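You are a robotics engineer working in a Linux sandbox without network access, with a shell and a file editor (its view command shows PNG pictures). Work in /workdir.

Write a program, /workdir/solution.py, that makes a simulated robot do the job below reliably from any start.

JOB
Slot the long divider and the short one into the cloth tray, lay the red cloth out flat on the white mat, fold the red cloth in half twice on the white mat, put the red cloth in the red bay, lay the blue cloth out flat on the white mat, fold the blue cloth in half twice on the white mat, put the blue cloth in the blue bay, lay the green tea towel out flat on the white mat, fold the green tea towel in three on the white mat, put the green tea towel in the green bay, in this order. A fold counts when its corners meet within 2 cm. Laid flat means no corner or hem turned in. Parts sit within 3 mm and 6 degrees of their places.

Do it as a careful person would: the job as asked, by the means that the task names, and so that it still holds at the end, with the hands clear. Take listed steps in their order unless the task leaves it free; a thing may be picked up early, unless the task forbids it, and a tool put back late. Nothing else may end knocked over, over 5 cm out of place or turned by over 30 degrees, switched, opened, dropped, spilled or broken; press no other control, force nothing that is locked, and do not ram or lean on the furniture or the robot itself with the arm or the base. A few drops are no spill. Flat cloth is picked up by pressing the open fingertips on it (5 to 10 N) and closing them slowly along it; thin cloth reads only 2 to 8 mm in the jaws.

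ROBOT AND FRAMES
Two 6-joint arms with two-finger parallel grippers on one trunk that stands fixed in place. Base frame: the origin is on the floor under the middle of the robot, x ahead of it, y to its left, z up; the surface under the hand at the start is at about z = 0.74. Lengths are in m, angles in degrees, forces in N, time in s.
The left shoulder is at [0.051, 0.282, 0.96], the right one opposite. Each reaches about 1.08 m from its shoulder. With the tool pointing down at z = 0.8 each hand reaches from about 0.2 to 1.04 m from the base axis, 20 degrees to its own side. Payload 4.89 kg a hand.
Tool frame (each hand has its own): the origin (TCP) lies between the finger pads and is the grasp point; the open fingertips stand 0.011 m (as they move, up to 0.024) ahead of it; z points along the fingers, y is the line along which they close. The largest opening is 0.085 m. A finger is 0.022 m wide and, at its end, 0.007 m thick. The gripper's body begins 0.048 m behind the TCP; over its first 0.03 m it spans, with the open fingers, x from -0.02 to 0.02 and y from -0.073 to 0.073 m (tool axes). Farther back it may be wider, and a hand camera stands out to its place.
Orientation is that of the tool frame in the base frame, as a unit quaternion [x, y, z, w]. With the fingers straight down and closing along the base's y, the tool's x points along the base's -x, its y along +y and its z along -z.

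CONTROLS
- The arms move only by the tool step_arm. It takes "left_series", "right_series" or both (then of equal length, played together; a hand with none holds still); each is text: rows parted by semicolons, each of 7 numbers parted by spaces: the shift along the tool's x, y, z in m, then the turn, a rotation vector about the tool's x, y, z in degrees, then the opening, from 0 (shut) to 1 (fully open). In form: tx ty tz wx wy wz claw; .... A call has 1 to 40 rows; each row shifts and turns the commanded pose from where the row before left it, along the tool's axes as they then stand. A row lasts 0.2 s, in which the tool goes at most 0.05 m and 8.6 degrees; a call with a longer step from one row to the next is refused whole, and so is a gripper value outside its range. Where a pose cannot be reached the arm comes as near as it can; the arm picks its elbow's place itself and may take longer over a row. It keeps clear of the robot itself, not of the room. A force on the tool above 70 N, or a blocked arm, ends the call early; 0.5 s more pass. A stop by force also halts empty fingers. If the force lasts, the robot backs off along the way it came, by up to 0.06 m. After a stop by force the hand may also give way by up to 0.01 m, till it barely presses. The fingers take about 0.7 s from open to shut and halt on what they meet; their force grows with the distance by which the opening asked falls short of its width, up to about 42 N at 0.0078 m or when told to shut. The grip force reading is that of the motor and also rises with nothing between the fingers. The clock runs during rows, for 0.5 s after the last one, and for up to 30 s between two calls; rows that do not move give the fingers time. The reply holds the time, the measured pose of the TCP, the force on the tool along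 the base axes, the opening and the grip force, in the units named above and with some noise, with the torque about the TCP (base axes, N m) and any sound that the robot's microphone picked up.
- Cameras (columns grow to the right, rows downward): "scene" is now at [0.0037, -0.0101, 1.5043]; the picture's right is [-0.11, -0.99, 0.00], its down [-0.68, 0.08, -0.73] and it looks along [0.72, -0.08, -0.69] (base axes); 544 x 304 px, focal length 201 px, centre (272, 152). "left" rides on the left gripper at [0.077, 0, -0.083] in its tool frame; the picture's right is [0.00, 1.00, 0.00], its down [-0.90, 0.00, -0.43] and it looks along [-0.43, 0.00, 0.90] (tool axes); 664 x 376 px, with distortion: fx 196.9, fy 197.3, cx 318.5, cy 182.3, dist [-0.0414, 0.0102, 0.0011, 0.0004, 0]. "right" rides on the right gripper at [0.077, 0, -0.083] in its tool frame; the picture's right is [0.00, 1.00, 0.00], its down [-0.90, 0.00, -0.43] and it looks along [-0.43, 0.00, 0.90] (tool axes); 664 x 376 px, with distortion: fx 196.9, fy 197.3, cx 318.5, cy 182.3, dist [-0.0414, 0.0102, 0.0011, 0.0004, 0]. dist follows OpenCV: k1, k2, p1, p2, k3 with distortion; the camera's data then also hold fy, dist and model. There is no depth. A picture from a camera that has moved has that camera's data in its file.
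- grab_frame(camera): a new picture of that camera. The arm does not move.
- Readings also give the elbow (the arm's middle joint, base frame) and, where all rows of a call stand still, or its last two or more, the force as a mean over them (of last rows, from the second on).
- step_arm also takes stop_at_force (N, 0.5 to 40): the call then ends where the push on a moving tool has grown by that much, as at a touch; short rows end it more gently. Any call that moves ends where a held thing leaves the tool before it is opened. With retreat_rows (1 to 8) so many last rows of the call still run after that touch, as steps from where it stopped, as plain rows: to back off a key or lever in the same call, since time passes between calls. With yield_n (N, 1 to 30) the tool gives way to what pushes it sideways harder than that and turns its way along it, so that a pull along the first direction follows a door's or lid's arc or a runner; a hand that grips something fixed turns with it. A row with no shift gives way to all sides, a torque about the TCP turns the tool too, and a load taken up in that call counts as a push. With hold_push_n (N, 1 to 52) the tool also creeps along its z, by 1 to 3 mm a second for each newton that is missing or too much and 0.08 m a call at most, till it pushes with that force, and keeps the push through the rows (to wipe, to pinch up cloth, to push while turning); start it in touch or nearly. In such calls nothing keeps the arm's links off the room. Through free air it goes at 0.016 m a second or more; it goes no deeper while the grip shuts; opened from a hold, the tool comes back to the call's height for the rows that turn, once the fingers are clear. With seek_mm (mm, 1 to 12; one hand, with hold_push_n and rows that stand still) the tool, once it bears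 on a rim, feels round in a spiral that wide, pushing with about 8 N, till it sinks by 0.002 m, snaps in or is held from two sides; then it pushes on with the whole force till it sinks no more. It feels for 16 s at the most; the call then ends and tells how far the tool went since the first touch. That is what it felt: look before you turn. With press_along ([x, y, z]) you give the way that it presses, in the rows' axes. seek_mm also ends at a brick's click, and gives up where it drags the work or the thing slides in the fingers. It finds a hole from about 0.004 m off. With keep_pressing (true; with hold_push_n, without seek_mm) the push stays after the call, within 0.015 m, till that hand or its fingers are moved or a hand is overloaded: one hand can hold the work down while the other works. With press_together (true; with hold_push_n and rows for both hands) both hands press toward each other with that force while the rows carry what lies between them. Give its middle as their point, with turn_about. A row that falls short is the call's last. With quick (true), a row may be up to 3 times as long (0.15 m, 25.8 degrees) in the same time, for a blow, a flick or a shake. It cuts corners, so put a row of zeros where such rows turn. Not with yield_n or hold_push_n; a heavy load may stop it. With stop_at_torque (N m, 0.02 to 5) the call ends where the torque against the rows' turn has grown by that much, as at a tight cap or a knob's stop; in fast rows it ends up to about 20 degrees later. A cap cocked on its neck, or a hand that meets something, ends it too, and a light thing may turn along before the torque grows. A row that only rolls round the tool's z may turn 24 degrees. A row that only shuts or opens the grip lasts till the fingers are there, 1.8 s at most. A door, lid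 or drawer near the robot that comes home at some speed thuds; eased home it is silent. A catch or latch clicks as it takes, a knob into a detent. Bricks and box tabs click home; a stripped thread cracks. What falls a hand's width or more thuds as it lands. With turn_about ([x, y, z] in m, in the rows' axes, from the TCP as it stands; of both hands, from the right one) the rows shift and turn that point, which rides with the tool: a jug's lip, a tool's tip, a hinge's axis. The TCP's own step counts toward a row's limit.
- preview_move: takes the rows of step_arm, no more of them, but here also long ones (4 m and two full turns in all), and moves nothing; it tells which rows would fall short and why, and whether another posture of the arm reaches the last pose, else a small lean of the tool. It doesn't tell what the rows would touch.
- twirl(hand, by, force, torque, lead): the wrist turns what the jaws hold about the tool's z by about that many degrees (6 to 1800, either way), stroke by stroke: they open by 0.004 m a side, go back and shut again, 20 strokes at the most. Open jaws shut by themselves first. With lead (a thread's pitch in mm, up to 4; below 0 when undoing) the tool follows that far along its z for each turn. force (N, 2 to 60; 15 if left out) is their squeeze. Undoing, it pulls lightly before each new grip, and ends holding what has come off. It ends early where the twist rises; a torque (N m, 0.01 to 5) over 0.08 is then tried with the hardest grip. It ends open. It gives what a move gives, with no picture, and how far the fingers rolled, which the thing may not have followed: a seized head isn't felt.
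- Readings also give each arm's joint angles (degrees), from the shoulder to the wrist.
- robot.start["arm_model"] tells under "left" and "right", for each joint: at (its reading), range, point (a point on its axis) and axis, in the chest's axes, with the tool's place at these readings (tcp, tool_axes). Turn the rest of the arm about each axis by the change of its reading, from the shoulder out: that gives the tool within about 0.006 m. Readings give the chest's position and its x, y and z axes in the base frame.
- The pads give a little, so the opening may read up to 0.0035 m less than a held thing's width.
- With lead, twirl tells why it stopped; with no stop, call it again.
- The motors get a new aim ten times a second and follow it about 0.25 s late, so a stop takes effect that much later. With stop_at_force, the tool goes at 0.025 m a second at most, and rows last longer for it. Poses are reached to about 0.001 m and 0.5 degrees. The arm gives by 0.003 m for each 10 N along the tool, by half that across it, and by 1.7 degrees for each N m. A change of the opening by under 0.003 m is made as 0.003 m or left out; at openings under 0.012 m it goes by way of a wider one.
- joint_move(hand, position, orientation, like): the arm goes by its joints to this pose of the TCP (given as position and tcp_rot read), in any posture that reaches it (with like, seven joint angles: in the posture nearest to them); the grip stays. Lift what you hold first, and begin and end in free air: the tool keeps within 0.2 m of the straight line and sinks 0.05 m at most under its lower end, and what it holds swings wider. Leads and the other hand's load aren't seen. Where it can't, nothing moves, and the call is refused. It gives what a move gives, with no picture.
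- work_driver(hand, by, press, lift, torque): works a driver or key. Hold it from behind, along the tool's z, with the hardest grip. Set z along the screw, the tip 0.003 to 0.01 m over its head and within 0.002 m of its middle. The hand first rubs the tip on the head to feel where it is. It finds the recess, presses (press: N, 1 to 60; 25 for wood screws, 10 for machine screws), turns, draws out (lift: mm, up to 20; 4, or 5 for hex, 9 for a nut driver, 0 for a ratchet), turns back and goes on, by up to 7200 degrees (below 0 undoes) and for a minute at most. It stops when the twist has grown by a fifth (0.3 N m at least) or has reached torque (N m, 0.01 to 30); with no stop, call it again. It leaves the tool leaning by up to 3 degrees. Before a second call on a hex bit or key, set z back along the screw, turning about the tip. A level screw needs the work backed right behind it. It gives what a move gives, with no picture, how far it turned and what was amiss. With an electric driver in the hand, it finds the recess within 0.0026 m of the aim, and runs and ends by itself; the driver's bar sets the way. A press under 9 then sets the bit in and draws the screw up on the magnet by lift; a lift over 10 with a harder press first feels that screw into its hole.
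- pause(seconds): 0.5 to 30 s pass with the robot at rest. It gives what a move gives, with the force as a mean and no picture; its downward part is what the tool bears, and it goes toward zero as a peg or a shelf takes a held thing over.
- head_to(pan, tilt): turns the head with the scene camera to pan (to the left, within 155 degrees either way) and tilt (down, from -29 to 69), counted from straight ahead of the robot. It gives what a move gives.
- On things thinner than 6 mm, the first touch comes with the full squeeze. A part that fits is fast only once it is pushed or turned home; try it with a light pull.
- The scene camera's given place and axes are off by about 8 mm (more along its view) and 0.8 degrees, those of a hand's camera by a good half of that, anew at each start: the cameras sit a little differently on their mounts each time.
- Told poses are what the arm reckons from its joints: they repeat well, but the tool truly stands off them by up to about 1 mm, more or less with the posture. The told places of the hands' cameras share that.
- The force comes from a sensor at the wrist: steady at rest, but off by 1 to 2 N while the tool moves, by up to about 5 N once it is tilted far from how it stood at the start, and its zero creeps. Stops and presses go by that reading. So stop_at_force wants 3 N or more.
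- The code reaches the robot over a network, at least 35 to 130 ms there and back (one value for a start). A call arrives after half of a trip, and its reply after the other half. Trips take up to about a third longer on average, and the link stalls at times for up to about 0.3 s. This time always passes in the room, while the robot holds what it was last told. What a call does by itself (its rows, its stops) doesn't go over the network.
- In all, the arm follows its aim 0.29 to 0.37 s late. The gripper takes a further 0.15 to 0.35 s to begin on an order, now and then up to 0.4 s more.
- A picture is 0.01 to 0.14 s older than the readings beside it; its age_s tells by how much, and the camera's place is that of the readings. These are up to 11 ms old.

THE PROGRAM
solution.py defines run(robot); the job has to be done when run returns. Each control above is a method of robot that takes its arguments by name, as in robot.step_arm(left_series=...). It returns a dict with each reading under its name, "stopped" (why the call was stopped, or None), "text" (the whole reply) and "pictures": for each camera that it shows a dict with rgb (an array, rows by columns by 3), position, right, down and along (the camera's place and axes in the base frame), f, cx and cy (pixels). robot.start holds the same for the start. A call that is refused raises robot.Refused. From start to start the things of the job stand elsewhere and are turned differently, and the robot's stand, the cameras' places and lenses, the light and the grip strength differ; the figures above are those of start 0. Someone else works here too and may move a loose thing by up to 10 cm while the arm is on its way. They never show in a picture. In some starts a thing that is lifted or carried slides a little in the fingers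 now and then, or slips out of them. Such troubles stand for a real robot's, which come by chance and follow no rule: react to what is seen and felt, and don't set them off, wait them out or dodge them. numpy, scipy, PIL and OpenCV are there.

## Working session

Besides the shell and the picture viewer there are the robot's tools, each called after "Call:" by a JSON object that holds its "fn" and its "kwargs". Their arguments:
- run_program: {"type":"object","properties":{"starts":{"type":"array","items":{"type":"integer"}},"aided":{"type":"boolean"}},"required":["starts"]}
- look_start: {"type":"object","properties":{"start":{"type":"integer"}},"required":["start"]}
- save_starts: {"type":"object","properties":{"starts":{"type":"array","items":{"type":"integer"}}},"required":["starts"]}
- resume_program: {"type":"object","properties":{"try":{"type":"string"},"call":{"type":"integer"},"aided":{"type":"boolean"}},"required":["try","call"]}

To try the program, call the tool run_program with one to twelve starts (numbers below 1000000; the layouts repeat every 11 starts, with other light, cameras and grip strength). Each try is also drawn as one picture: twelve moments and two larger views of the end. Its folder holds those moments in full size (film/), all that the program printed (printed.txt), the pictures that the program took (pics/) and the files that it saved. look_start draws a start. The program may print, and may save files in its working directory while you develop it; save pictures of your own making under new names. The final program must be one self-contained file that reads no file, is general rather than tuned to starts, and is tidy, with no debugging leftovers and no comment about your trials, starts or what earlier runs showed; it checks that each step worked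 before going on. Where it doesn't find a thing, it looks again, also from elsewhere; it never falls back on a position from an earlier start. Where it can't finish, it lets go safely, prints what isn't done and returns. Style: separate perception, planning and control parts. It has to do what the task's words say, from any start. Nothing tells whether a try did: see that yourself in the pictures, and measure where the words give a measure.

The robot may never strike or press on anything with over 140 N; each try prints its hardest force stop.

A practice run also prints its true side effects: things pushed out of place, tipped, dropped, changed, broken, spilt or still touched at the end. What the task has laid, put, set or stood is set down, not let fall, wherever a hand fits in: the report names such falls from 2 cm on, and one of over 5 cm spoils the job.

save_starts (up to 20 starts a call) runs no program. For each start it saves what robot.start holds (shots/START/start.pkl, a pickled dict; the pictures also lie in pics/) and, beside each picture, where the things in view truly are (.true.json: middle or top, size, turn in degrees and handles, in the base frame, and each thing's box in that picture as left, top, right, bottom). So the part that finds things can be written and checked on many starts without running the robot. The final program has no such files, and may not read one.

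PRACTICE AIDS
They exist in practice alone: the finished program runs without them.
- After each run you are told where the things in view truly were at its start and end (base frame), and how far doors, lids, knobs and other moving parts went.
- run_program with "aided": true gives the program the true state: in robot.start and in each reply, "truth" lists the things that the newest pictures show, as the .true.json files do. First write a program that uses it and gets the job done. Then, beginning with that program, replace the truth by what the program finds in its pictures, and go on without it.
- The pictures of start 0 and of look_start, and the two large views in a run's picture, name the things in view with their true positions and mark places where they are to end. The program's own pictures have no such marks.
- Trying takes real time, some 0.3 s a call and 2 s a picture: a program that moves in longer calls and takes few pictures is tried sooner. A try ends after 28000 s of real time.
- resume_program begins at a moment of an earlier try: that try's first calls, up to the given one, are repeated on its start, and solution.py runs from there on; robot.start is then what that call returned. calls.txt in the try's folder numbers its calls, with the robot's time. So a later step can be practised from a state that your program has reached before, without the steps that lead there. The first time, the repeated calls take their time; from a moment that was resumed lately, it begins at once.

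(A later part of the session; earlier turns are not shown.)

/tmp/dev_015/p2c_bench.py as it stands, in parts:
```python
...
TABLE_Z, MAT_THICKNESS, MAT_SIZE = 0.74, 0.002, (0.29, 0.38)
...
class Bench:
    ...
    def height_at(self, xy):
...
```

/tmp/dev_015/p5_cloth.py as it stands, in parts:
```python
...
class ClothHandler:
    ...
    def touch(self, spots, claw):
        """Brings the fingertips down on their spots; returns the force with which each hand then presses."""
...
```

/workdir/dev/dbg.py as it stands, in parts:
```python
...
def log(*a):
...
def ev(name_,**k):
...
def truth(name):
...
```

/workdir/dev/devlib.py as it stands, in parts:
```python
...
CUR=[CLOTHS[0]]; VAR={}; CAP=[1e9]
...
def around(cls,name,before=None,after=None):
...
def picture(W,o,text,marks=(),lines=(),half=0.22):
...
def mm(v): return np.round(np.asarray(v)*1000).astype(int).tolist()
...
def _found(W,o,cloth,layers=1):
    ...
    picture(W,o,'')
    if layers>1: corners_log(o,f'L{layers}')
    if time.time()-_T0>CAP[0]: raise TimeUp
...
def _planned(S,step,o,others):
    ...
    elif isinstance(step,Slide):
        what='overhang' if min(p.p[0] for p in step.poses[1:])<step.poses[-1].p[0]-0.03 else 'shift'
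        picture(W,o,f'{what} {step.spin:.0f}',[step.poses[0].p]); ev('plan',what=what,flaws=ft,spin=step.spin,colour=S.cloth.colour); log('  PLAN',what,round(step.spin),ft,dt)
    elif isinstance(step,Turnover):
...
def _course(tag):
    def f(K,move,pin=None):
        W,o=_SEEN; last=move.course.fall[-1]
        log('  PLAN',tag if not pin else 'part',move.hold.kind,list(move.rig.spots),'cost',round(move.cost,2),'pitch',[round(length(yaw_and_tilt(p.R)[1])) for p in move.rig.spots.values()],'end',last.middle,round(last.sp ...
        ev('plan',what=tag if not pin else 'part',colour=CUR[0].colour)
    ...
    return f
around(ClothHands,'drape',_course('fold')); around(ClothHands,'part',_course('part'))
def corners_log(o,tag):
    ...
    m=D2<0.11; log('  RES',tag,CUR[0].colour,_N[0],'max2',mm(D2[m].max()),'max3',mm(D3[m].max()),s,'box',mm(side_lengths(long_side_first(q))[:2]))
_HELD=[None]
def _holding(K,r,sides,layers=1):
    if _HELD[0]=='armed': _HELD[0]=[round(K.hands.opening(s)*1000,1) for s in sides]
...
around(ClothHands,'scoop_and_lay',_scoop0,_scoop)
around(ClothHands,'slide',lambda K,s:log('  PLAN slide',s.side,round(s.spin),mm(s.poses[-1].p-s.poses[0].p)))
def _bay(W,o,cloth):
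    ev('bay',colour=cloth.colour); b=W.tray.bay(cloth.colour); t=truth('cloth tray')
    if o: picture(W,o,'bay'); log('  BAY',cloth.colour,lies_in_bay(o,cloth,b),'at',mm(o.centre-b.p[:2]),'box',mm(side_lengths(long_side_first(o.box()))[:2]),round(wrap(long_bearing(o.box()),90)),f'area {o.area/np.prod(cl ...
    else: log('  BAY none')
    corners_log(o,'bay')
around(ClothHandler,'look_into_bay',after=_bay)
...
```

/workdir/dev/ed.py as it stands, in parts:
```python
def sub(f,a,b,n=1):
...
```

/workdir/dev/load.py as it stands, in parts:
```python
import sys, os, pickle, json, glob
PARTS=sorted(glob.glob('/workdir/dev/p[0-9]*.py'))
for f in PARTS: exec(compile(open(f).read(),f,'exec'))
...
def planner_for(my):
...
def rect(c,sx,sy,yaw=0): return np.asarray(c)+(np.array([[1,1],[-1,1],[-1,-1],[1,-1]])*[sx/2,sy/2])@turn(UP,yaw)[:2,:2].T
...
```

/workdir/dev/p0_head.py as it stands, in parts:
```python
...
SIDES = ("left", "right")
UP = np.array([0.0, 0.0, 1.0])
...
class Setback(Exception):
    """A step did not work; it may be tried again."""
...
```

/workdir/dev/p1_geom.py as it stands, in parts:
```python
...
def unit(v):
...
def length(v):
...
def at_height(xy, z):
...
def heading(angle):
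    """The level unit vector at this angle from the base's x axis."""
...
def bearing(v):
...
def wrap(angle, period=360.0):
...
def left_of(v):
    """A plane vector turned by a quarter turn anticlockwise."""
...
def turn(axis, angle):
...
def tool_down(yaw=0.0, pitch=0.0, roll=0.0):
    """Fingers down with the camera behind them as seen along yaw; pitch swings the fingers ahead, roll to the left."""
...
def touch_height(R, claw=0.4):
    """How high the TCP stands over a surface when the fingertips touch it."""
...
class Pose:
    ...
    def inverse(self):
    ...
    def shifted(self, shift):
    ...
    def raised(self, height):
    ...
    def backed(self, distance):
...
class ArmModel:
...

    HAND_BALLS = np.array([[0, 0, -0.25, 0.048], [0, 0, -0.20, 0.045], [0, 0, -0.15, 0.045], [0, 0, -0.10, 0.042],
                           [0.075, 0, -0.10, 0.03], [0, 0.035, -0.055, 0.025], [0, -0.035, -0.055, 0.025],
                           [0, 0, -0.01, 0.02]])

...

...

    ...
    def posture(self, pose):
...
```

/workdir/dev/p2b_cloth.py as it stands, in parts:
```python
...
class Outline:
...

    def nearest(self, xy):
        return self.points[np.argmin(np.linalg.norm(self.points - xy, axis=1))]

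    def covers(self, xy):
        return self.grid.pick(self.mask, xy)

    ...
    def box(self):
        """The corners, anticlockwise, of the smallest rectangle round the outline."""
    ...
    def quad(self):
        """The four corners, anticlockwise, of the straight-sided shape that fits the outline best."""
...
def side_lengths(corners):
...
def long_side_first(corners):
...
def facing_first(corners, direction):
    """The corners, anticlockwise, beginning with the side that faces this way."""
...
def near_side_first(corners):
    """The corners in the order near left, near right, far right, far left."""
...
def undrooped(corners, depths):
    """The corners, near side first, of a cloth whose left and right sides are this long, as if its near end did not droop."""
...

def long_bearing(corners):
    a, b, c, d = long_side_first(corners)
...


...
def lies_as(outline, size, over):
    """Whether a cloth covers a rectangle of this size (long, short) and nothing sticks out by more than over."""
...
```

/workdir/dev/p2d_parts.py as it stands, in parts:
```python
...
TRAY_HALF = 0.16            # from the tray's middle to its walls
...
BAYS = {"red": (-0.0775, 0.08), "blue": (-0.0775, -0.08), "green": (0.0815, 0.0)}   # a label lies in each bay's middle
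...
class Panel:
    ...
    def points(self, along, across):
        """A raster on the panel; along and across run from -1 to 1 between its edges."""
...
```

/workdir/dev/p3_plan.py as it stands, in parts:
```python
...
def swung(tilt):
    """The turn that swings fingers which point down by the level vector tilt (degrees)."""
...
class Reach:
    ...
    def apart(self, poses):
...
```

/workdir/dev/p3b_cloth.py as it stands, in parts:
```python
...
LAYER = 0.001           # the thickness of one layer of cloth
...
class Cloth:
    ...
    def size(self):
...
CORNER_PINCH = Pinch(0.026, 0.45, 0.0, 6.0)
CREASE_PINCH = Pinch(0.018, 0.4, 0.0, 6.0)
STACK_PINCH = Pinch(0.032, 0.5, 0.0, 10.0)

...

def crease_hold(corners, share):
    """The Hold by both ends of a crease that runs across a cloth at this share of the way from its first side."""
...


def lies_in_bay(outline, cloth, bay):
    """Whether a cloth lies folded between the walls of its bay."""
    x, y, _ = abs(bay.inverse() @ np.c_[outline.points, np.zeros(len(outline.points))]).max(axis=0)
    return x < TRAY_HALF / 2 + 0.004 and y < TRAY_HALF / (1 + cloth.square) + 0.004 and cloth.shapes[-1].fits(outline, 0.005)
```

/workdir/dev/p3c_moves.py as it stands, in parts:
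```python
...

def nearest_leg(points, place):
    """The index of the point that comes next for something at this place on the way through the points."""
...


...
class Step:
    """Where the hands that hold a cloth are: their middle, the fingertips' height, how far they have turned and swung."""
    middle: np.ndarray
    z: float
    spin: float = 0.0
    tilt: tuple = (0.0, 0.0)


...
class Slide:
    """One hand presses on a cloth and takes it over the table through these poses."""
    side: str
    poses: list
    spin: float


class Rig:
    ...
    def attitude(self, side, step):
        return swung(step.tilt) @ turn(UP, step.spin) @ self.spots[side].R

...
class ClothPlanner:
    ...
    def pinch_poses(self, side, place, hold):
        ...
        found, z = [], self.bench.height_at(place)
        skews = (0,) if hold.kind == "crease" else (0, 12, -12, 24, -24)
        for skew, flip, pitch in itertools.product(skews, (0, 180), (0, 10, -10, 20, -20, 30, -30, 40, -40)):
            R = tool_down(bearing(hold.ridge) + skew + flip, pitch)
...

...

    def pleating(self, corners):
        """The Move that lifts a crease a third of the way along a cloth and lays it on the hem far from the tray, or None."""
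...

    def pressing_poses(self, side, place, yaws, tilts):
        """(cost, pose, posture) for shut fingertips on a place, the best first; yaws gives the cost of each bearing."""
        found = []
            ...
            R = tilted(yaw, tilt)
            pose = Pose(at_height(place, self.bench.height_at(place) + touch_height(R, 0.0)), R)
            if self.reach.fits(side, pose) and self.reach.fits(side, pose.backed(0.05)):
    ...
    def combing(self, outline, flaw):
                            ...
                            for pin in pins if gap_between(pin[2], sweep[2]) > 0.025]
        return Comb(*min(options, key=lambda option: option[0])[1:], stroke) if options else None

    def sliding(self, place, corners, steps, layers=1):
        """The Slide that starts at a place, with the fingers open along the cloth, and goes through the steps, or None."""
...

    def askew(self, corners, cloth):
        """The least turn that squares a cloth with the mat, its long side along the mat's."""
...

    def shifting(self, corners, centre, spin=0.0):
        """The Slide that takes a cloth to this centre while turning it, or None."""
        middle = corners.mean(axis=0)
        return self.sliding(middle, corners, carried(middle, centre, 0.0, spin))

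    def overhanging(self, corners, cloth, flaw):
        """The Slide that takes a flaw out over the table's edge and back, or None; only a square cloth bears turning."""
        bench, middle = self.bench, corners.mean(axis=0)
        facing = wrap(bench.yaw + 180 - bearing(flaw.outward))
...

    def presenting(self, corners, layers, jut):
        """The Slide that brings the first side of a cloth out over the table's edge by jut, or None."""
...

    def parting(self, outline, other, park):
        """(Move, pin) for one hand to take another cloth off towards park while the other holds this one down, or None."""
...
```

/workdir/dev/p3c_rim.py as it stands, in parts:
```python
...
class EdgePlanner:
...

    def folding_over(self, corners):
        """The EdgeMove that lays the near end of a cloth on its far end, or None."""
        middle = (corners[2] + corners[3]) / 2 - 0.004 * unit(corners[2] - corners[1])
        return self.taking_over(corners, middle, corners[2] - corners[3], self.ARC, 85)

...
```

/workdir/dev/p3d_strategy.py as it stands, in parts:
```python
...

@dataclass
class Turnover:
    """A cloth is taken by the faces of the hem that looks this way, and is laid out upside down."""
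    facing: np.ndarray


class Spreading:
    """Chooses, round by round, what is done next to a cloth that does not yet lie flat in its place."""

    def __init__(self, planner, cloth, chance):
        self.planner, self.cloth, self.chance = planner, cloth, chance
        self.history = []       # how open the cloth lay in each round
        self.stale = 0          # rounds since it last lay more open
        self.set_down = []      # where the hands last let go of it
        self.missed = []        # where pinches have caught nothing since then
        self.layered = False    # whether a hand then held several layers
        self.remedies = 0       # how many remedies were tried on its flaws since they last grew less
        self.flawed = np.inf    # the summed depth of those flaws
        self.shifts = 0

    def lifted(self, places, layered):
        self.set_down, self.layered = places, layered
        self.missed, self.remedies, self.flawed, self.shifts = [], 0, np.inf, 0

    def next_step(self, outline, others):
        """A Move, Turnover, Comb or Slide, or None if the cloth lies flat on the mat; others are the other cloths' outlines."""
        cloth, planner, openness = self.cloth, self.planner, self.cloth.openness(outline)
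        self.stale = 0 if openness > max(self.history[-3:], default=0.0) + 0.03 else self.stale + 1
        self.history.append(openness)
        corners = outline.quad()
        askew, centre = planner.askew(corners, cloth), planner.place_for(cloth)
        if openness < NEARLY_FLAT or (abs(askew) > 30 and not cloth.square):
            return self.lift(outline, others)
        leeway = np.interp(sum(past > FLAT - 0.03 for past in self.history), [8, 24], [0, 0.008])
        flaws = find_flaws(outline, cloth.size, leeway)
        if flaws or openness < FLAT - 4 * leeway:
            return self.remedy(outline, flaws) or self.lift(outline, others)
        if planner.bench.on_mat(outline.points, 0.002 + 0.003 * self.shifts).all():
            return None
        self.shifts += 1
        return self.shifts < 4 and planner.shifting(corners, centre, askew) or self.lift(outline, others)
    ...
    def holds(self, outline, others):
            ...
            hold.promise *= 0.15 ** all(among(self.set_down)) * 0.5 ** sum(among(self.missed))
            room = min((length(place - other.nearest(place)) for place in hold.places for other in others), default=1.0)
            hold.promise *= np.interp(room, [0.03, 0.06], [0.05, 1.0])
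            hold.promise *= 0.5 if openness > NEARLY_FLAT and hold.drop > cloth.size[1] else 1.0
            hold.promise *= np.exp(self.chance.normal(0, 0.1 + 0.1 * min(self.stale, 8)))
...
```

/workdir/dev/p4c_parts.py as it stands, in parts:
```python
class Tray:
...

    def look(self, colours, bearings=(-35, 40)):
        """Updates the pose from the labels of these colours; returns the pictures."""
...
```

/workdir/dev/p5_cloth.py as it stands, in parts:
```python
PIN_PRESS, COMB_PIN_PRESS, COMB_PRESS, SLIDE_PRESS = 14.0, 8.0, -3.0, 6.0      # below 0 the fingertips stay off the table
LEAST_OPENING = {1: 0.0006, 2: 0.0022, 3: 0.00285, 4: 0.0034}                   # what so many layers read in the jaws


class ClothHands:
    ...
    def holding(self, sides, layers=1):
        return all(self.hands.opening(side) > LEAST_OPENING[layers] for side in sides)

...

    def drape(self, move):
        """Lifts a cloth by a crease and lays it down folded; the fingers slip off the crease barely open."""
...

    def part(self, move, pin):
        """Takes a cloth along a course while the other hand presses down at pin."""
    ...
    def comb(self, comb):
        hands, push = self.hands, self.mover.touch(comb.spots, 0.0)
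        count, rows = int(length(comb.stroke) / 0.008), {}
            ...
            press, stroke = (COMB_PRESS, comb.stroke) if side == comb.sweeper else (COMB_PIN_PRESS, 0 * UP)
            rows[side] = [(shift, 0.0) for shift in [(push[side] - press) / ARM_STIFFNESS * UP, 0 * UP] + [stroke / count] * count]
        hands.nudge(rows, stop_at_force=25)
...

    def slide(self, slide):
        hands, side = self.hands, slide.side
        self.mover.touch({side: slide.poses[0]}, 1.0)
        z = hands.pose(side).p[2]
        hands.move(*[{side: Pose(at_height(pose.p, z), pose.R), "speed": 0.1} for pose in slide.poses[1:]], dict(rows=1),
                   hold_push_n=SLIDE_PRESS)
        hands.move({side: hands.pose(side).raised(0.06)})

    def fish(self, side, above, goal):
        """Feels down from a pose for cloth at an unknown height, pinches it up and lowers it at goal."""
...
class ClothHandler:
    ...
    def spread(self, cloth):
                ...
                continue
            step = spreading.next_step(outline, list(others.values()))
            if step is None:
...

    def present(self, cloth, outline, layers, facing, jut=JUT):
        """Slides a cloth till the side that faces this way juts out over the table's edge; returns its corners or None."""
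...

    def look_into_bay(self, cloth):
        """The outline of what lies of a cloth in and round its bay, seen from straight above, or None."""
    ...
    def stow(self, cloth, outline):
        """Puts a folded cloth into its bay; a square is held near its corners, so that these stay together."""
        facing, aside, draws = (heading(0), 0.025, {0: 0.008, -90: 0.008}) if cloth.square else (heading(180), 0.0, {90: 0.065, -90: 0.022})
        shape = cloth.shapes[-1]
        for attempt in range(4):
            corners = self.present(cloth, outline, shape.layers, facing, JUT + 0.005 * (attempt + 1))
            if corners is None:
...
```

```bash
cd /workdir; tar czf bak/dev_040b.tgz dev; cat > /tmp/e1.py <<'E'
exec(open('/workdir/dev/ed.py').read())
import re
def cut(f,a,b,new=''):
    p='/workdir/dev/'+f; s=open(p).read(); i=s.index(a); j=s.index(b,i); open(p,'w').write(s[:i]+new+s[j:])
sub('p1_geom.py',"""[0.075, 0, -0.10, 0.03], [0, 0.035, -0.055, 0.025], [0, -0.035, -0.055, 0.025],
                           [0, 0, -0.01, 0.02]])""","""[0.075, 0, -0.10, 0.03], [0, 0.035, -0.055, 0.025], [0, -0.035, -0.055, 0.025],
                           [-0.028, 0, -0.105, 0.024], [0, 0, -0.01, 0.02]])""")
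# shapes and folds
cut('p3b_cloth.py','@dataclass\nclass Shape','@dataclass\nclass Pinch','''@dataclass
class Shape:
    """How a cloth lies: its size (long, short), the layers at its thinner end, and by how much it may stand over that size."""
    size: tuple
    layers: int
    over: float
    lopsided: bool = False      # whether its other end is thicker

    def fits(self, outline, leeway=0.0):
        return lies_as(outline, self.size, self.over + leeway)


@dataclass
class Fold:
    """The end of a cloth that faces this bearing is laid over till so much of the cloth stays bare, and gives it this shape."""
    facing: float
    bare: float
    shape: Shape


@dataclass
class Cloth:
    name: str
    colour: str
    size: tuple
    folds: tuple

    @property
    def flat(self):
        return Shape(self.size, 1, 0.02)

    @property
    def folded(self):
        return self.folds[-1].shape

    @property
    def square(self):
        return self.size[0] == self.size[1]

    def openness(self, outline):
        return outline.area / (self.size[0] * self.size[1])


HALVED_TWICE = (Fold(180, 0.004, Shape((0.245, 0.1225), 2, 0.01)), Fold(-90, 0.004, Shape((0.1225, 0.1225), 4, 0.012)))
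IN_THREE = (Fold(90, 0.121, Shape((0.245, 0.23), 1, 0.014, True)), Fold(0, 0.005, Shape((0.245, 0.115), 3, 0.014)))
CLOTHS = (Cloth("red cloth", "red", (0.245, 0.245), HALVED_TWICE), Cloth("blue cloth", "blue", (0.245, 0.245), HALVED_TWICE),
          Cloth("green tea towel", "green", (0.345, 0.245), IN_THREE))


''')
sub('p3b_cloth.py',"CREASE_PINCH = Pinch(0.018, 0.4, 0.0, 6.0)\n","")
cut('p3b_cloth.py','def crease_hold','def lies_in_bay')
sub('p3b_cloth.py',"cloth.shapes[-1].fits","cloth.folded.fits")
# moves
sub('p3c_moves.py','''    """Where the hands that hold a cloth are: their middle, the fingertips' height, how far they have turned and swung."""
    middle: np.ndarray
    z: float
    spin: float = 0.0
    tilt: tuple = (0.0, 0.0)
''','''    """Where the hands that hold a cloth are: their middle, the fingertips' height and how far they have turned."""
    middle: np.ndarray
    z: float
    spin: float = 0.0
''')
sub('p3c_moves.py',"return swung(step.tilt) @ turn(UP, step.spin) @ self.spots[side].R","return turn(UP, step.spin) @ self.spots[side].R")
sub('p3c_moves.py','''    """One hand presses on a cloth and takes it over the table through these poses."""
    side: str
    poses: list
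    spin: float
''','''    """One or both hands press on a cloth with open fingers and take it through these poses, till its middle is at end."""
    path: list
    end: np.ndarray
''')
sub('p3c_moves.py','''        skews = (0,) if hold.kind == "crease" else (0, 12, -12, 24, -24)
        for skew, flip, pitch in itertools.product(skews, (0, 180), (0, 10, -10, 20, -20, 30, -30, 40, -40)):''','''        for skew, flip, pitch in itertools.product((0, 12, -12, 24, -24), (0, 180), (0, 10, -10, 20, -20, 30, -30, 40, -40)):''')
cut('p3c_moves.py','    def pleating(','    def pressing_poses')
sub('p3c_moves.py','''for shut fingertips on a place''','''for nearly shut fingertips on a place''')
sub('p3c_moves.py',"touch_height(R, 0.0)), R)","touch_height(R, COMB_CLAW)), R)")
sub('p3c_moves.py',"def nearest_leg(","COMB_CLAW = 0.14        # fingertips that were quite shut would pick the cloth up\n\n\ndef nearest_leg(")
sub('p3c_moves.py','''        return Comb(*min(options, key=lambda option: option[0])[1:], stroke) if options else None
''','''        for _, spots, sweeper in sorted(options, key=lambda option: option[0])[:200]:
            swept = [{**spots, sweeper: spots[sweeper].shifted(share * stroke)} for share in (0.5, 1.0)]
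            if all(self.reach.apart(poses) > 0.025 for poses in swept + [{s: pose.backed(0.06) for s, pose in swept[1].items()}]):
                return Comb(spots, sweeper, stroke)
        return None
''')
cut('p3c_moves.py','    def sliding(','    def askew(','''    def tracks(self, side, steps, offset, yaws):
        """(cost, poses) for each of these yaws with which a hand can go through the steps, offset from their middle."""
        for yaw in yaws:
            poses = [Pose(at_height(step.middle, step.z) + turn(UP, step.spin) @ offset, tool_down(yaw + step.spin)) for step in steps]
            rolls = np.array([self.reach.arms[side].posture(pose).wrist_roll for pose in poses])
            if all(self.reach.fits(side, pose) for pose in poses) and abs(np.diff(rolls)).max() < 120:
                yield abs(rolls).max() / 600 + length((poses[0].p - self.reach.arms[side].base)[:2]), poses

    def sliding(self, place, corners, steps, layers=1, along=None):
        """The Slide from a place through the steps, or None. The fingers open along the cloth or this bearing;
        a long cloth takes a hand on each half, with the fingers across it."""
        sizes, z = side_lengths(corners), self.bench.height_at(place) + LAYER * (layers - 1) + touch_height(tool_down(), 1.0)
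        steps = [Step(step.middle, z, step.spin) for step in [Step(place, z)] + steps]
        either = along is None and np.ptp(sizes) < 0.05
        along = long_bearing(corners) if along is None else along
        if sizes.max() < 0.29:
            yaws = along + np.array((90, -90, 0, 180) if either else (90, -90))
            options = [(cost, [{side: pose} for pose in poses]) for side in SIDES for cost, poses in self.tracks(side, steps, 0 * UP, yaws)]
        else:
            options = [(left[0] + right[0], [dict(zip(SIDES, both)) for both in zip(left[1], right[1])])
                       for offset in np.outer((0.095, -0.095), heading(along))
                       for left, right in itertools.product(self.tracks("left", steps, offset, (along, along + 180)),
                                                            self.tracks("right", steps, -offset, (along, along + 180)))]
        for _, path in sorted(options, key=lambda option: option[0]):
            if len(path[0]) == 1 or all(self.reach.apart(poses) > 0.025 for poses in path):
                return Slide(path, steps[-1].middle)
        return None

''')
sub('p3c_moves.py','''        """The Slide that takes a cloth to this centre while turning it, or None."""
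        middle = corners.mean(axis=0)
        return self.sliding(middle, corners, carried(middle, centre, 0.0, spin))
''','''        """The Slide that takes a cloth to this centre while turning it, or None."""
        middle = corners.mean(axis=0)
        if abs(spin) < 25:
            return self.sliding(middle, corners, carried(middle, centre, 0.0, spin))
        free = self.free_of_tray(corners, centre)
        return self.sliding(middle, corners, carried(middle, free, 0.0, spin - np.clip(spin, -20, 20)) + [Step(centre, 0.0, spin)])
''')
sub('p3c_moves.py','''    def shifting(self, corners, centre, spin=0.0):''','''    def free_of_tray(self, corners, place):
        """The place, drawn to the left till a cloth can turn there."""
        return np.maximum(place, [0, self.bench.mat[1] - 0.17 + length(corners[2] - corners[0]) / 2])

    def shifting(self, corners, centre, spin):''')
cut('p3c_moves.py','    def presenting(','    def parting(','''    def presenting(self, corners, shape, jut):
        """The Slide that brings the first side of a cloth out over the table's edge by jut, or None."""
        middle, half = corners.mean(axis=0), (corners[1] - corners[0]) / 2
        outward = corners[0] + half - middle
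        least = wrap(self.bench.yaw + 180 - bearing(outward * length(outward) - left_of(half) * length(half)))
        back = 0.022 * shape.lopsided
        place, slides = middle - back * unit(outward), []
        goal = np.array([self.bench.edge_x - jut + length(outward) + back, middle[1]])
        if abs(least) > 45:
            goal = self.free_of_tray(corners, goal + [0, np.clip(-0.05 - middle[1], -0.04, 0.055) * (shape.layers == 2)])
        for spin in [least] + [least - 360 * np.sign(least)] * int(abs(least) > 135):
            turned = np.array([max(goal[0] + 0.035, place[0] - 0.03), goal[1]])
            steps = carried(place, turned, 0.0, spin - np.clip(spin, -25, 25)) if abs(spin) > 25 else []
            slides.append(self.sliding(place, corners, steps + [Step(goal, 0.0, spin)], shape.layers + shape.lopsided,
                                       bearing(half) if shape.lopsided else None))
        return next(filter(None, slides), None)

''')
# edge
sub('p3c_rim.py','''    def folding_over(self, corners):
        """The EdgeMove that lays the near end of a cloth on its far end, or None."""
        middle = (corners[2] + corners[3]) / 2 - 0.004 * unit(corners[2] - corners[1])
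''','''    def folding_over(self, corners, bare):
        """The EdgeMove that lays the near end of a cloth down this far from its far end, or None."""
        middle = (corners[2] + corners[3]) / 2 - bare * unit(corners[2] + corners[3] - corners[0] - corners[1])
''')
sub('p2b_cloth.py','''def long_bearing(''','''def as_drooping(outline, corners):
    """Undrooped corners, with the near ones drawn in by most of what the hem beside them is seen to lack.

    Fingers that scoop up a drooping hem get that much less of it.
    """
    drawn = corners.copy()
    for k, inward in enumerate((-1, 1)):
        seen = [outline.points[abs(outline.points[:, 1] - corners[k, 1] - inward * aside) < 0.002, 0].min(initial=np.inf)
                for aside in (0.01, 0.018, 0.026)]
        drawn[k, 0] += 0.8 * np.clip(np.subtract(seen, corners[k, 0]), -0.005, 0.02).mean()
    return drawn


def long_bearing(''')
# strategy
sub('p3d_strategy.py','''        if openness < NEARLY_FLAT or (abs(askew) > 30 and not cloth.square):
            return self.lift(outline, others)
        leeway = np.interp(sum(past > FLAT - 0.03 for past in self.history), [8, 24], [0, 0.008])
''','''        if openness < NEARLY_FLAT:
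            return self.lift(outline, others)
        if abs(askew) > 30 and not cloth.square:
            return planner.shifting(corners, centre, askew) or self.lift(outline, others)
        leeway = np.interp(sum(past > FLAT - 0.03 for past in self.history), [10, 28], [0, 0.005])
''')
sub('p3d_strategy.py','''            room = min((length(place - other.nearest(place)) for place in hold.places for other in others), default=1.0)
            hold.promise *= np.interp(room, [0.03, 0.06], [0.05, 1.0])
''','''            room = min(length(place - other.nearest(place)) for place in hold.places for other in others)
            hold.promise *= np.interp(room, [0.0, 0.03, 0.055], [0.002, 0.02, 1.0])
''')
sub('p3d_strategy.py',"others are the other cloths' outlines.","others are the things to keep clear of.")
sub('p4c_parts.py','''    def look(self, colours, bearings''','''    def nearest(self, xy):
        """The place within the tray's walls that is nearest to this one."""
        return (self.pose @ np.clip(self.pose.inverse() @ at_height(xy, TABLE_Z), -TRAY_HALF, TRAY_HALF))[:2]

    def look(self, colours, bearings''')
# control
sub('p5_cloth.py',"return all(self.hands.opening(side) > LEAST_OPENING[layers] for side in sides)","return all(LEAST_OPENING[layers] < self.hands.opening(side) < THICKEST for side in sides)")
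sub('p5_cloth.py',"# what so many layers read in the jaws\n","# what so many layers read in the jaws\nTHICKEST = 0.02                                                                 # what reads more is no cloth\n")
cut('p5_cloth.py','    def drape(','    def part(')
sub('p5_cloth.py',"self.mover.touch(comb.spots, 0.0)","self.mover.touch(comb.spots, COMB_CLAW)")
sub('p5_cloth.py',"rows[side] = [(shift, 0.0) for shift","rows[side] = [(shift, COMB_CLAW) for shift")
cut('p5_cloth.py','    def slide(','    def fish(','''    def slide(self, slide):
        hands, sides = self.hands, list(slide.path[0])
        self.mover.touch(slide.path[0], 1.0)
        legs = [{side: Pose(at_height(pose.p, hands.pose(side).p[2]), pose.R) for side, pose in poses.items()} for poses in slide.path[1:]]
        hands.move(*[dict(poses, speed=0.1) for poses in legs], dict(rows=1), hold_push_n=SLIDE_PRESS)
        hands.move({side: hands.pose(side).raised(0.06) for side in sides})

''')
sub('p5_cloth.py',"spreading.next_step(outline, list(others.values()))","spreading.next_step(outline, [self.tray, *others.values()])")
cut('p5_cloth.py','    def present(','    def look_into_bay(','''    def present(self, cloth, outline, shape, facing, jut=JUT):
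        """Slides a cloth till the side that faces this way juts out over the table's edge; returns its corners or None."""
        corners, area = facing_first(outline.quad(), facing), outline.area
        depths = side_lengths(corners)[[3, 1]]
        for _ in range(4):
            juts = self.bench.edge_x - corners[:2, 0] - jut
            if -0.008 < juts.min() and juts.max() < 0.012:
                return as_drooping(outline, corners)
            slide = self.planner.presenting(corners, shape, jut)
            if slide is None:
                break
            self.work.slide(slide)
            self.expected = slide.end
            outline = self.find(cloth, shape.layers)
            if abs(outline.area / area - 0.98) > 0.1:
                break
            corners = undrooped(outline.quad(), depths)
        return None

    def turn_over(self, cloth, outline, facing):
        """Takes a cloth by the faces of one hem and lays it out anew."""
        corners = self.present(cloth, outline, cloth.flat, facing)
        if corners is not None:
            if move := self.edge.turning_over(corners, self.planner.place_for(cloth), cloth.size[1]):
                self.work.scoop_and_lay(move, 1)

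    def fold_once(self, cloth, outline, before, fold):
        """Makes one fold in a cloth that has the shape before; returns its outline."""
        facing = heading(fold.facing)
        for attempt in range(3):
            corners = self.present(cloth, outline, before, facing, JUT + 0.003 * attempt)
            move = corners is not None and self.edge.folding_over(corners, fold.bare)
            if not move:
                break
            self.work.scoop_and_lay(move, before.layers)
            self.expected = corners[2:].mean(axis=0) - [(0.12 + fold.bare) / 2, 0]
            outline, facing = self.find(cloth, fold.shape.layers), heading(180)
            if fold.shape.fits(outline):
                return outline
            if not before.fits(outline, 0.003):
                break
        raise Setback(f"a fold of the {cloth.name} went amiss")

    def fold(self, cloth, outline):
        """Folds a flat cloth; a square's four corners come to lie far right. Returns its outline."""
        shape = cloth.flat
        for fold in cloth.folds:
            outline, shape = self.fold_once(cloth, outline, shape, fold), fold.shape
        return outline

''')
sub('p5_cloth.py',"(heading(180), 0.0, {90: 0.065, -90: 0.022})\n        shape = cloth.shapes[-1]","(heading(-90), 0.0, {90: 0.065, -90: 0.022})\n        shape = cloth.folded")
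sub('p5_cloth.py',"corners = self.present(cloth, outline, shape.layers, facing,","corners = self.present(cloth, outline, shape, facing,")
# dev hooks
sub('devlib.py',"""        what='overhang' if min(p.p[0] for p in step.poses[1:])<step.poses[-1].p[0]-0.03 else 'shift'
        picture(W,o,f'{what} {step.spin:.0f}',[step.poses[0].p]); ev('plan',what=what,flaws=ft,spin=step.spin,colour=S.cloth.colour); log('  PLAN',what,round(step.spin),ft,dt)""",
"""        ps=[next(iter(q.values())) for q in step.path]; spin=sspin(step)
        what='overhang' if min(p.p[0] for p in ps[1:])<min(ps[-1].p[0],ps[0].p[0])-0.03 else 'shift'
        picture(W,o,f'{what} {spin:.0f}',[p.p for p in step.path[0].values()]); ev('plan',what=what,flaws=ft,spin=spin,colour=S.cloth.colour); log('  PLAN',what,round(spin),ft,dt)""")
sub('devlib.py',"_tp=[0]\n","""_tp=[0]
def sspin(s):
    ps=[next(iter(q.values())) for q in s.path]; return sum(wrap(bearing(b.R[:,0])-bearing(a.R[:,0])) for a,b in zip(ps,ps[1:]))
""")
sub('devlib.py',",'end',last.middle,round(last.spin),mm(np.array(last.tilt)/1000))",",'end',last.middle,round(last.spin))")
sub('devlib.py',"around(ClothHands,'drape',_course('fold')); ","")
sub('devlib.py',"log('  PLAN slide',s.side,round(s.spin),mm(s.poses[-1].p-s.poses[0].p))","log('  PLAN slide',list(s.path[0]),round(sspin(s)),mm(s.end))")
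sub('devlib.py',"np.prod(cloth.shapes[-1].size)","np.prod(cloth.folded.size)")
sub('devlib.py',"    if layers>1: corners_log(o,f'L{layers}')","    if layers>1 and cloth.square: corners_log(o,f'L{layers}')\n    elif layers>1: towel_log(o,'L3')")
sub('devlib.py',"    corners_log(o,'bay')","    (corners_log if cloth.square else towel_log)(o,'bay')")
sub('devlib.py',"_HELD=[None]\n","""def towel_log(o,tag):
    t=truth(CUR[0].name)
    if not t or not o: return
    c=np.array(t['own_corners']); q=long_side_first(o.box()); s=''
    for p in c:
        j=np.argmin(np.linalg.norm(q-p[:2],axis=1)); u=unit(q[(j+1)%4]-q[j]); v=unit(q[j-1]-q[j])
        if j%2==0: u,v=v,u
        s+=f' [{(p[:2]-q[j])@u*1000:.0f} {(p[:2]-q[j])@v*1000:.0f} z{1000*(p[2]-0.742):.0f}]'
    log('  RES',tag,'green',_N[0],'sides',mm(side_lengths(c[:,:2])),s,'box',mm(side_lengths(q)[:2]))
_HELD=[None]
""")
E
python3 /tmp/e1.py && dev/build.sh
cat > /tmp/t13.py <<'E'
exec(open('/workdir/dev/load.py').read())
import time
def pb(R): return f"{np.degrees(np.arctan2(-R[2,2],R[0,2])):.0f}/{np.degrees(np.arcsin(R[1,2])):.0f}"
def desc(m):
    if not m: return 'NONE'
    return ' '.join(f"{s[0]}:{pb(m.scoop[-1][s].R)}→{pb(m.course[-1][s].R)}" for s in m.scoop[0])
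def sspin(s):
    ps=[next(iter(q.values())) for q in s.path]; return sum(wrap(bearing(b.R[:,0])-bearing(a.R[:,0])) for a,b in zip(ps,ps[1:]))
def pres(P,q,facing,shape,jut=JUT):
    q=facing_first(q,heading(facing)); s=P.presenting(q,shape,jut)
    if not s: print('   NO SLIDE',facing,shape); return None
    st=np.mean([p.p[:2] for p in s.path[0].values()],0)
    return near_side_first((q-st)@turn(UP,sspin(s))[:2,:2].T+s.end)
def tw(q,a): return (q-q.mean(0))@turn(UP,a)[:2,:2].T+q.mean(0)
for my in (-0.03,-0.08,-0.18,-0.28,-0.38):
    P=planner_for(my); E=EdgePlanner(P.reach,P.bench); C,G=CLOTHS[0],CLOTHS[2]; c=P.place_for(C); t=time.time(); print('my',my)
    print('  sq turns',[pres(P,rect(c,.245,.245),f,C.flat) is not None for f in (0,90,-90)])
    q=pres(P,rect(c,.245,.245),180,C.flat); print('  f1',[desc(E.folding_over(tw(q,a),.004)) for a in (0,4,-4)]); t0=time.time()
    print('  over',[desc(E.turning_over(tw(q,a),c,.245)) for a in (0,4,-4)],round((time.time()-t0)/3,1))
    g=P.place_for(G); qt=pres(P,rect(g,.245,.345),180,G.flat); print('  over towel',qt is not None and [desc(E.turning_over(tw(qt,a),g,.245)) for a in (0,3,-3)])
    q=pres(P,rect(q.mean(0)+[.06,0],.1225,.245),-90,C.folds[0].shape); print('  f2',[desc(E.folding_over(tw(q,a),.004)) for a in (0,5,-5)])
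    T=Pose(np.array([0.77,my-0.37,0.744]),np.eye(3))
    q4=pres(P,rect(q.mean(0)+[.06,0],.1225,.1225,0),0,C.folded,0.03)
    print('  ',[desc(E.into_bay(q4,0.025,T@Pose(at_height(BAYS[col],0),np.eye(3)),{0:0.008,-90:0.008})) for col in ('red','blue')])
    print('  towel turn',[pres(P,rect(g+d,.245,.345,a),f,G.flat) is not None for f in (90,-90) for d,a in (([0,0],0),([.015,-.015],0),([.01,-.01],5),([-.01,.01],-5))],
       'back',[P.shifting(q,g,P.askew(q,G)) is not None for q in (rect(g+d,.345,.245,a) for d,a in (([0,0],3),([0,0],-3),([.02,0],20),([0,0],-20)))])
    q=pres(P,rect(g,.245,.345),90,G.flat)
    if q is None: continue
    print('  t1',q.mean(0),[desc(E.folding_over(tw(q,a),.121)) for a in (0,3,-3)])
    q=pres(P,rect(q.mean(0)+[.057,0],.23,.245),0,G.folds[0].shape); print('  t2',q.mean(0),[desc(E.folding_over(tw(q,a),.005)) for a in (0,3,-3)])
    q=pres(P,rect(q.mean(0)+[.057,0],.115,.245),-90,G.folded,0.03)
    print('  bay',q.mean(0),desc(E.into_bay(q,0,T@Pose(at_height(BAYS['green'],0),np.eye(3)),{90:0.065,-90:0.022})),round(time.time()-t,1),'s')
E
python3 /tmp/t13.py
```

```text
2765 solution.py
my -0.03
  sq turns [True, True, True]
  f1 ['l:20/-15→125/-15 r:15/-0→120/0', 'l:15/-11→124/-17 r:20/4→115/-2', 'l:20/-19→116/-13 r:15/-4→125/2']
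  over ['l:20/-15→110/-15 r:15/-0→105/0', 'l:20/-13→110/-16 r:20/1→105/-0', 'l:20/-16→105/-15 r:15/-2→110/1'] 0.1
  over towel ['l:15/0→105/-0 r:25/-0→110/0', 'l:15/1→110/-0 r:25/1→110/-0', 'l:20/-1→105/0 r:20/-1→110/0']
  f2 ['l:10/-15→115/-15 r:20/15→125/15', 'l:10/-10→119/-17 r:26/20→121/12', 'l:21/-35→122/-27 r:10/-5→120/2']
   ['r:10/0→60/0', 'r:10/-15→60/-15']
   NO SLIDE 90 Shape(size=(0.345, 0.245), layers=1, over=0.02, lopsided=False)
   NO SLIDE 90 Shape(size=(0.345, 0.245), layers=1, over=0.02, lopsided=False)
   NO SLIDE 90 Shape(size=(0.345, 0.245), layers=1, over=0.02, lopsided=False)
   NO SLIDE 90 Shape(size=(0.345, 0.245), layers=1, over=0.02, lopsided=False)
   NO SLIDE -90 Shape(size=(0.345, 0.245), layers=1, over=0.02, lopsided=False)
   NO SLIDE -90 Shape(size=(0.345, 0.245), layers=1, over=0.02, lopsided=False)
   NO SLIDE -90 Shape(size=(0.345, 0.245), layers=1, over=0.02, lopsided=False)
   NO SLIDE -90 Shape(size=(0.345, 0.245), layers=1, over=0.02, lopsided=False)
  towel turn [False, False, False, False, False, False, False, False] back [False, False, False, False]
   NO SLIDE 90 Shape(size=(0.345, 0.245), layers=1, over=0.02, lopsided=False)
my -0.08
  sq turns [True, True, True]
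  f1 ['l:15/-15→120/-15 r:25/-0→125/0', 'l:10/-11→124/-17 r:25/4→120/-2', 'l:15/-19→116/-13 r:20/-4→125/2']
  over ['l:15/-15→105/-15 r:25/-0→110/0', 'l:20/-28→114/-31 r:15/-13→105/-15', 'l:15/-17→105/-15 r:20/-2→110/1'] 0.1
  over towel ['l:10/0→105/-0 r:20/-15→110/-15', 'l:10/1→105/-0 r:20/-14→110/-15', 'l:20/-16→105/-15 r:20/-16→110/-15']
  f2 ['l:10/-15→115/-15 r:20/15→125/15', 'l:10/-10→119/-17 r:26/20→121/12', 'l:21/-35→122/-27 r:10/-5→120/2']
   ['r:10/0→60/0', 'r:10/-15→60/-15']
   NO SLIDE 90 Shape(size=(0.345, 0.245), layers=1, over=0.02, lopsided=False)
   NO SLIDE 90 Shape(size=(0.345, 0.245), layers=1, over=0.02, lopsided=False)
   NO SLIDE 90 Shape(size=(0.345, 0.245), layers=1, over=0.02, lopsided=False)
   NO SLIDE 90 Shape(size=(0.345, 0.245), layers=1, over=0.02, lopsided=False)
   NO SLIDE -90 Shape(size=(0.345, 0.245), layers=1, over=0.02, lopsided=False)
   NO SLIDE -90 Shape(size=(0.345, 0.245), layers=1, over=0.02, lopsided=False)
   NO SLIDE -90 Shape(size=(0.345, 0.245), layers=1, over=0.02, lopsided=False)
   NO SLIDE -90 Shape(size=(0.345, 0.245), layers=1, over=0.02, lopsided=False)
  towel turn [False, False, False, False, False, False, False, False] back [False, False, True, False]
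   NO SLIDE 90 Shape(size=(0.345, 0.245), layers=1, over=0.02, lopsided=False)
my -0.18
  sq turns [True, True, True]
  f1 ['l:10/-15→115/-15 r:20/-15→125/-15', 'l:10/-11→119/-17 r:25/-11→119/-17', 'l:16/-34→117/-28 r:20/-19→126/-13']
  over ['l:10/-30→105/-30 r:20/-15→110/-15', 'l:10/-28→109/-31 r:25/-14→110/-16', 'l:15/-32→106/-30 r:20/-17→110/-14'] 0.1
  over towel ['l:15/-30→110/-30 r:20/-30→115/-30', 'l:10/-14→105/-15 r:20/-29→109/-30', 'l:10/-16→100/-15 r:15/-31→116/-29']
  f2 ['l:10/-15→110/-15 r:25/15→125/15', 'l:10/-25→122/-33 r:20/5→120/-2', 'l:16/-35→117/-28 r:25/10→124/18']
   ['r:10/0→60/0', 'r:10/-15→60/-15']
   NO SLIDE 90 Shape(size=(0.345, 0.245), layers=1, over=0.02, lopsided=False)
   NO SLIDE 90 Shape(size=(0.345, 0.245), layers=1, over=0.02, lopsided=False)
   NO SLIDE 90 Shape(size=(0.345, 0.245), layers=1, over=0.02, lopsided=False)
   NO SLIDE 90 Shape(size=(0.345, 0.245), layers=1, over=0.02, lopsided=False)
   NO SLIDE -90 Shape(size=(0.345, 0.245), layers=1, over=0.02, lopsided=False)
   NO SLIDE -90 Shape(size=(0.345, 0.245), layers=1, over=0.02, lopsided=False)
   NO SLIDE -90 Shape(size=(0.345, 0.245), layers=1, over=0.02, lopsided=False)
   NO SLIDE -90 Shape(size=(0.345, 0.245), layers=1, over=0.02, lopsided=False)
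  towel turn [False, False, False, False, False, False, False, False] back [False, False, False, False]
   NO SLIDE 90 Shape(size=(0.345, 0.245), layers=1, over=0.02, lopsided=False)
my -0.28
  sq turns [True, True, True]
  f1 ['l:10/-30→115/-30 r:20/-30→125/-30', 'l:10/-26→123/-32 r:24/-26→123/-32', 'l:10/-34→112/-29 r:16/-34→127/-28']
  over ['l:10/-45→110/-45 r:20/-30→115/-30', 'l:10/-43→114/-46 r:20/-29→109/-31', 'l:10/-47→107/-45 r:15/-32→116/-29'] 0.1
  over towel ['l:10/-45→110/-45 r:20/-45→120/-45', 'l:10/-44→114/-45 r:25/-44→119/-46', 'l:10/-46→106/-45 r:20/-46→121/-44']
  f2 ['l:10/-30→115/-30 r:25/0→125/-0', 'l:9/-40→121/-48 r:20/-10→119/-17', 'l:11/-35→113/-28 r:20/-5→125/3']
   ['r:10/-15→60/-15', 'r:10/-15→60/-15']
   NO SLIDE 90 Shape(size=(0.345, 0.245), layers=1, over=0.02, lopsided=False)
   NO SLIDE 90 Shape(size=(0.345, 0.245), layers=1, over=0.02, lopsided=False)
   NO SLIDE 90 Shape(size=(0.345, 0.245), layers=1, over=0.02, lopsided=False)
   NO SLIDE 90 Shape(size=(0.345, 0.245), layers=1, over=0.02, lopsided=False)
   NO SLIDE -90 Shape(size=(0.345, 0.245), layers=1, over=0.02, lopsided=False)
   NO SLIDE -90 Shape(size=(0.345, 0.245), layers=1, over=0.02, lopsided=False)
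   NO SLIDE -90 Shape(size=(0.345, 0.245), layers=1, over=0.02, lopsided=False)
   NO SLIDE -90 Shape(size=(0.345, 0.245), layers=1, over=0.02, lopsided=False)
  towel turn [False, False, False, False, False, False, False, False] back [False, False, False, False]
   NO SLIDE 90 Shape(size=(0.345, 0.245), layers=1, over=0.02, lopsided=False)
my -0.38
  sq turns [True, True, True]
  f1 ['l:10/-45→115/-45 r:20/-45→125/-45', 'l:10/-26→108/-31 r:23/-41→122/-47', 'l:10/-34→97/-30 r:26/-34→127/-28']
  over ['l:10/-45→95/-45 r:20/-45→120/-45', 'l:10/-43→93/-45 r:24/-44→119/-46', 'l:10/-47→92/-45 r:21/-47→121/-44'] 0.1
   NO SLIDE 180 Shape(size=(0.345, 0.245), layers=1, over=0.02, lopsided=False)
  over towel False
  f2 ['l:10/-45→115/-45 r:30/-15→125/-15', 'l:10/-25→107/-32 r:29/-11→124/-18', 'l:11/-35→98/-29 r:35/-4→125/3']
   ['r:20/-15→60/-15', 'r:20/-15→60/-15']
   NO SLIDE 90 Shape(size=(0.345, 0.245), layers=1, over=0.02, lopsided=False)
   NO SLIDE 90 Shape(size=(0.345, 0.245), layers=1, over=0.02, lopsided=False)
   NO SLIDE 90 Shape(size=(0.345, 0.245), layers=1, over=0.02, lopsided=False)
   NO SLIDE 90 Shape(size=(0.345, 0.245), layers=1, over=0.02, lopsided=False)
   NO SLIDE -90 Shape(size=(0.345, 0.245), layers=1, over=0.02, lopsided=False)
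   NO SLIDE -90 Shape(size=(0.345, 0.245), layers=1, over=0.02, lopsided=False)
   NO SLIDE -90 Shape(size=(0.345, 0.245), layers=1, over=0.02, lopsided=False)
   NO SLIDE -90 Shape(size=(0.345, 0.245), layers=1, over=0.02, lopsided=False)
  towel turn [False, False, False, False, False, False, False, False] back [False, False, False, False]
   NO SLIDE 90 Shape(size=(0.345, 0.245), layers=1, over=0.02, lopsided=False)
```

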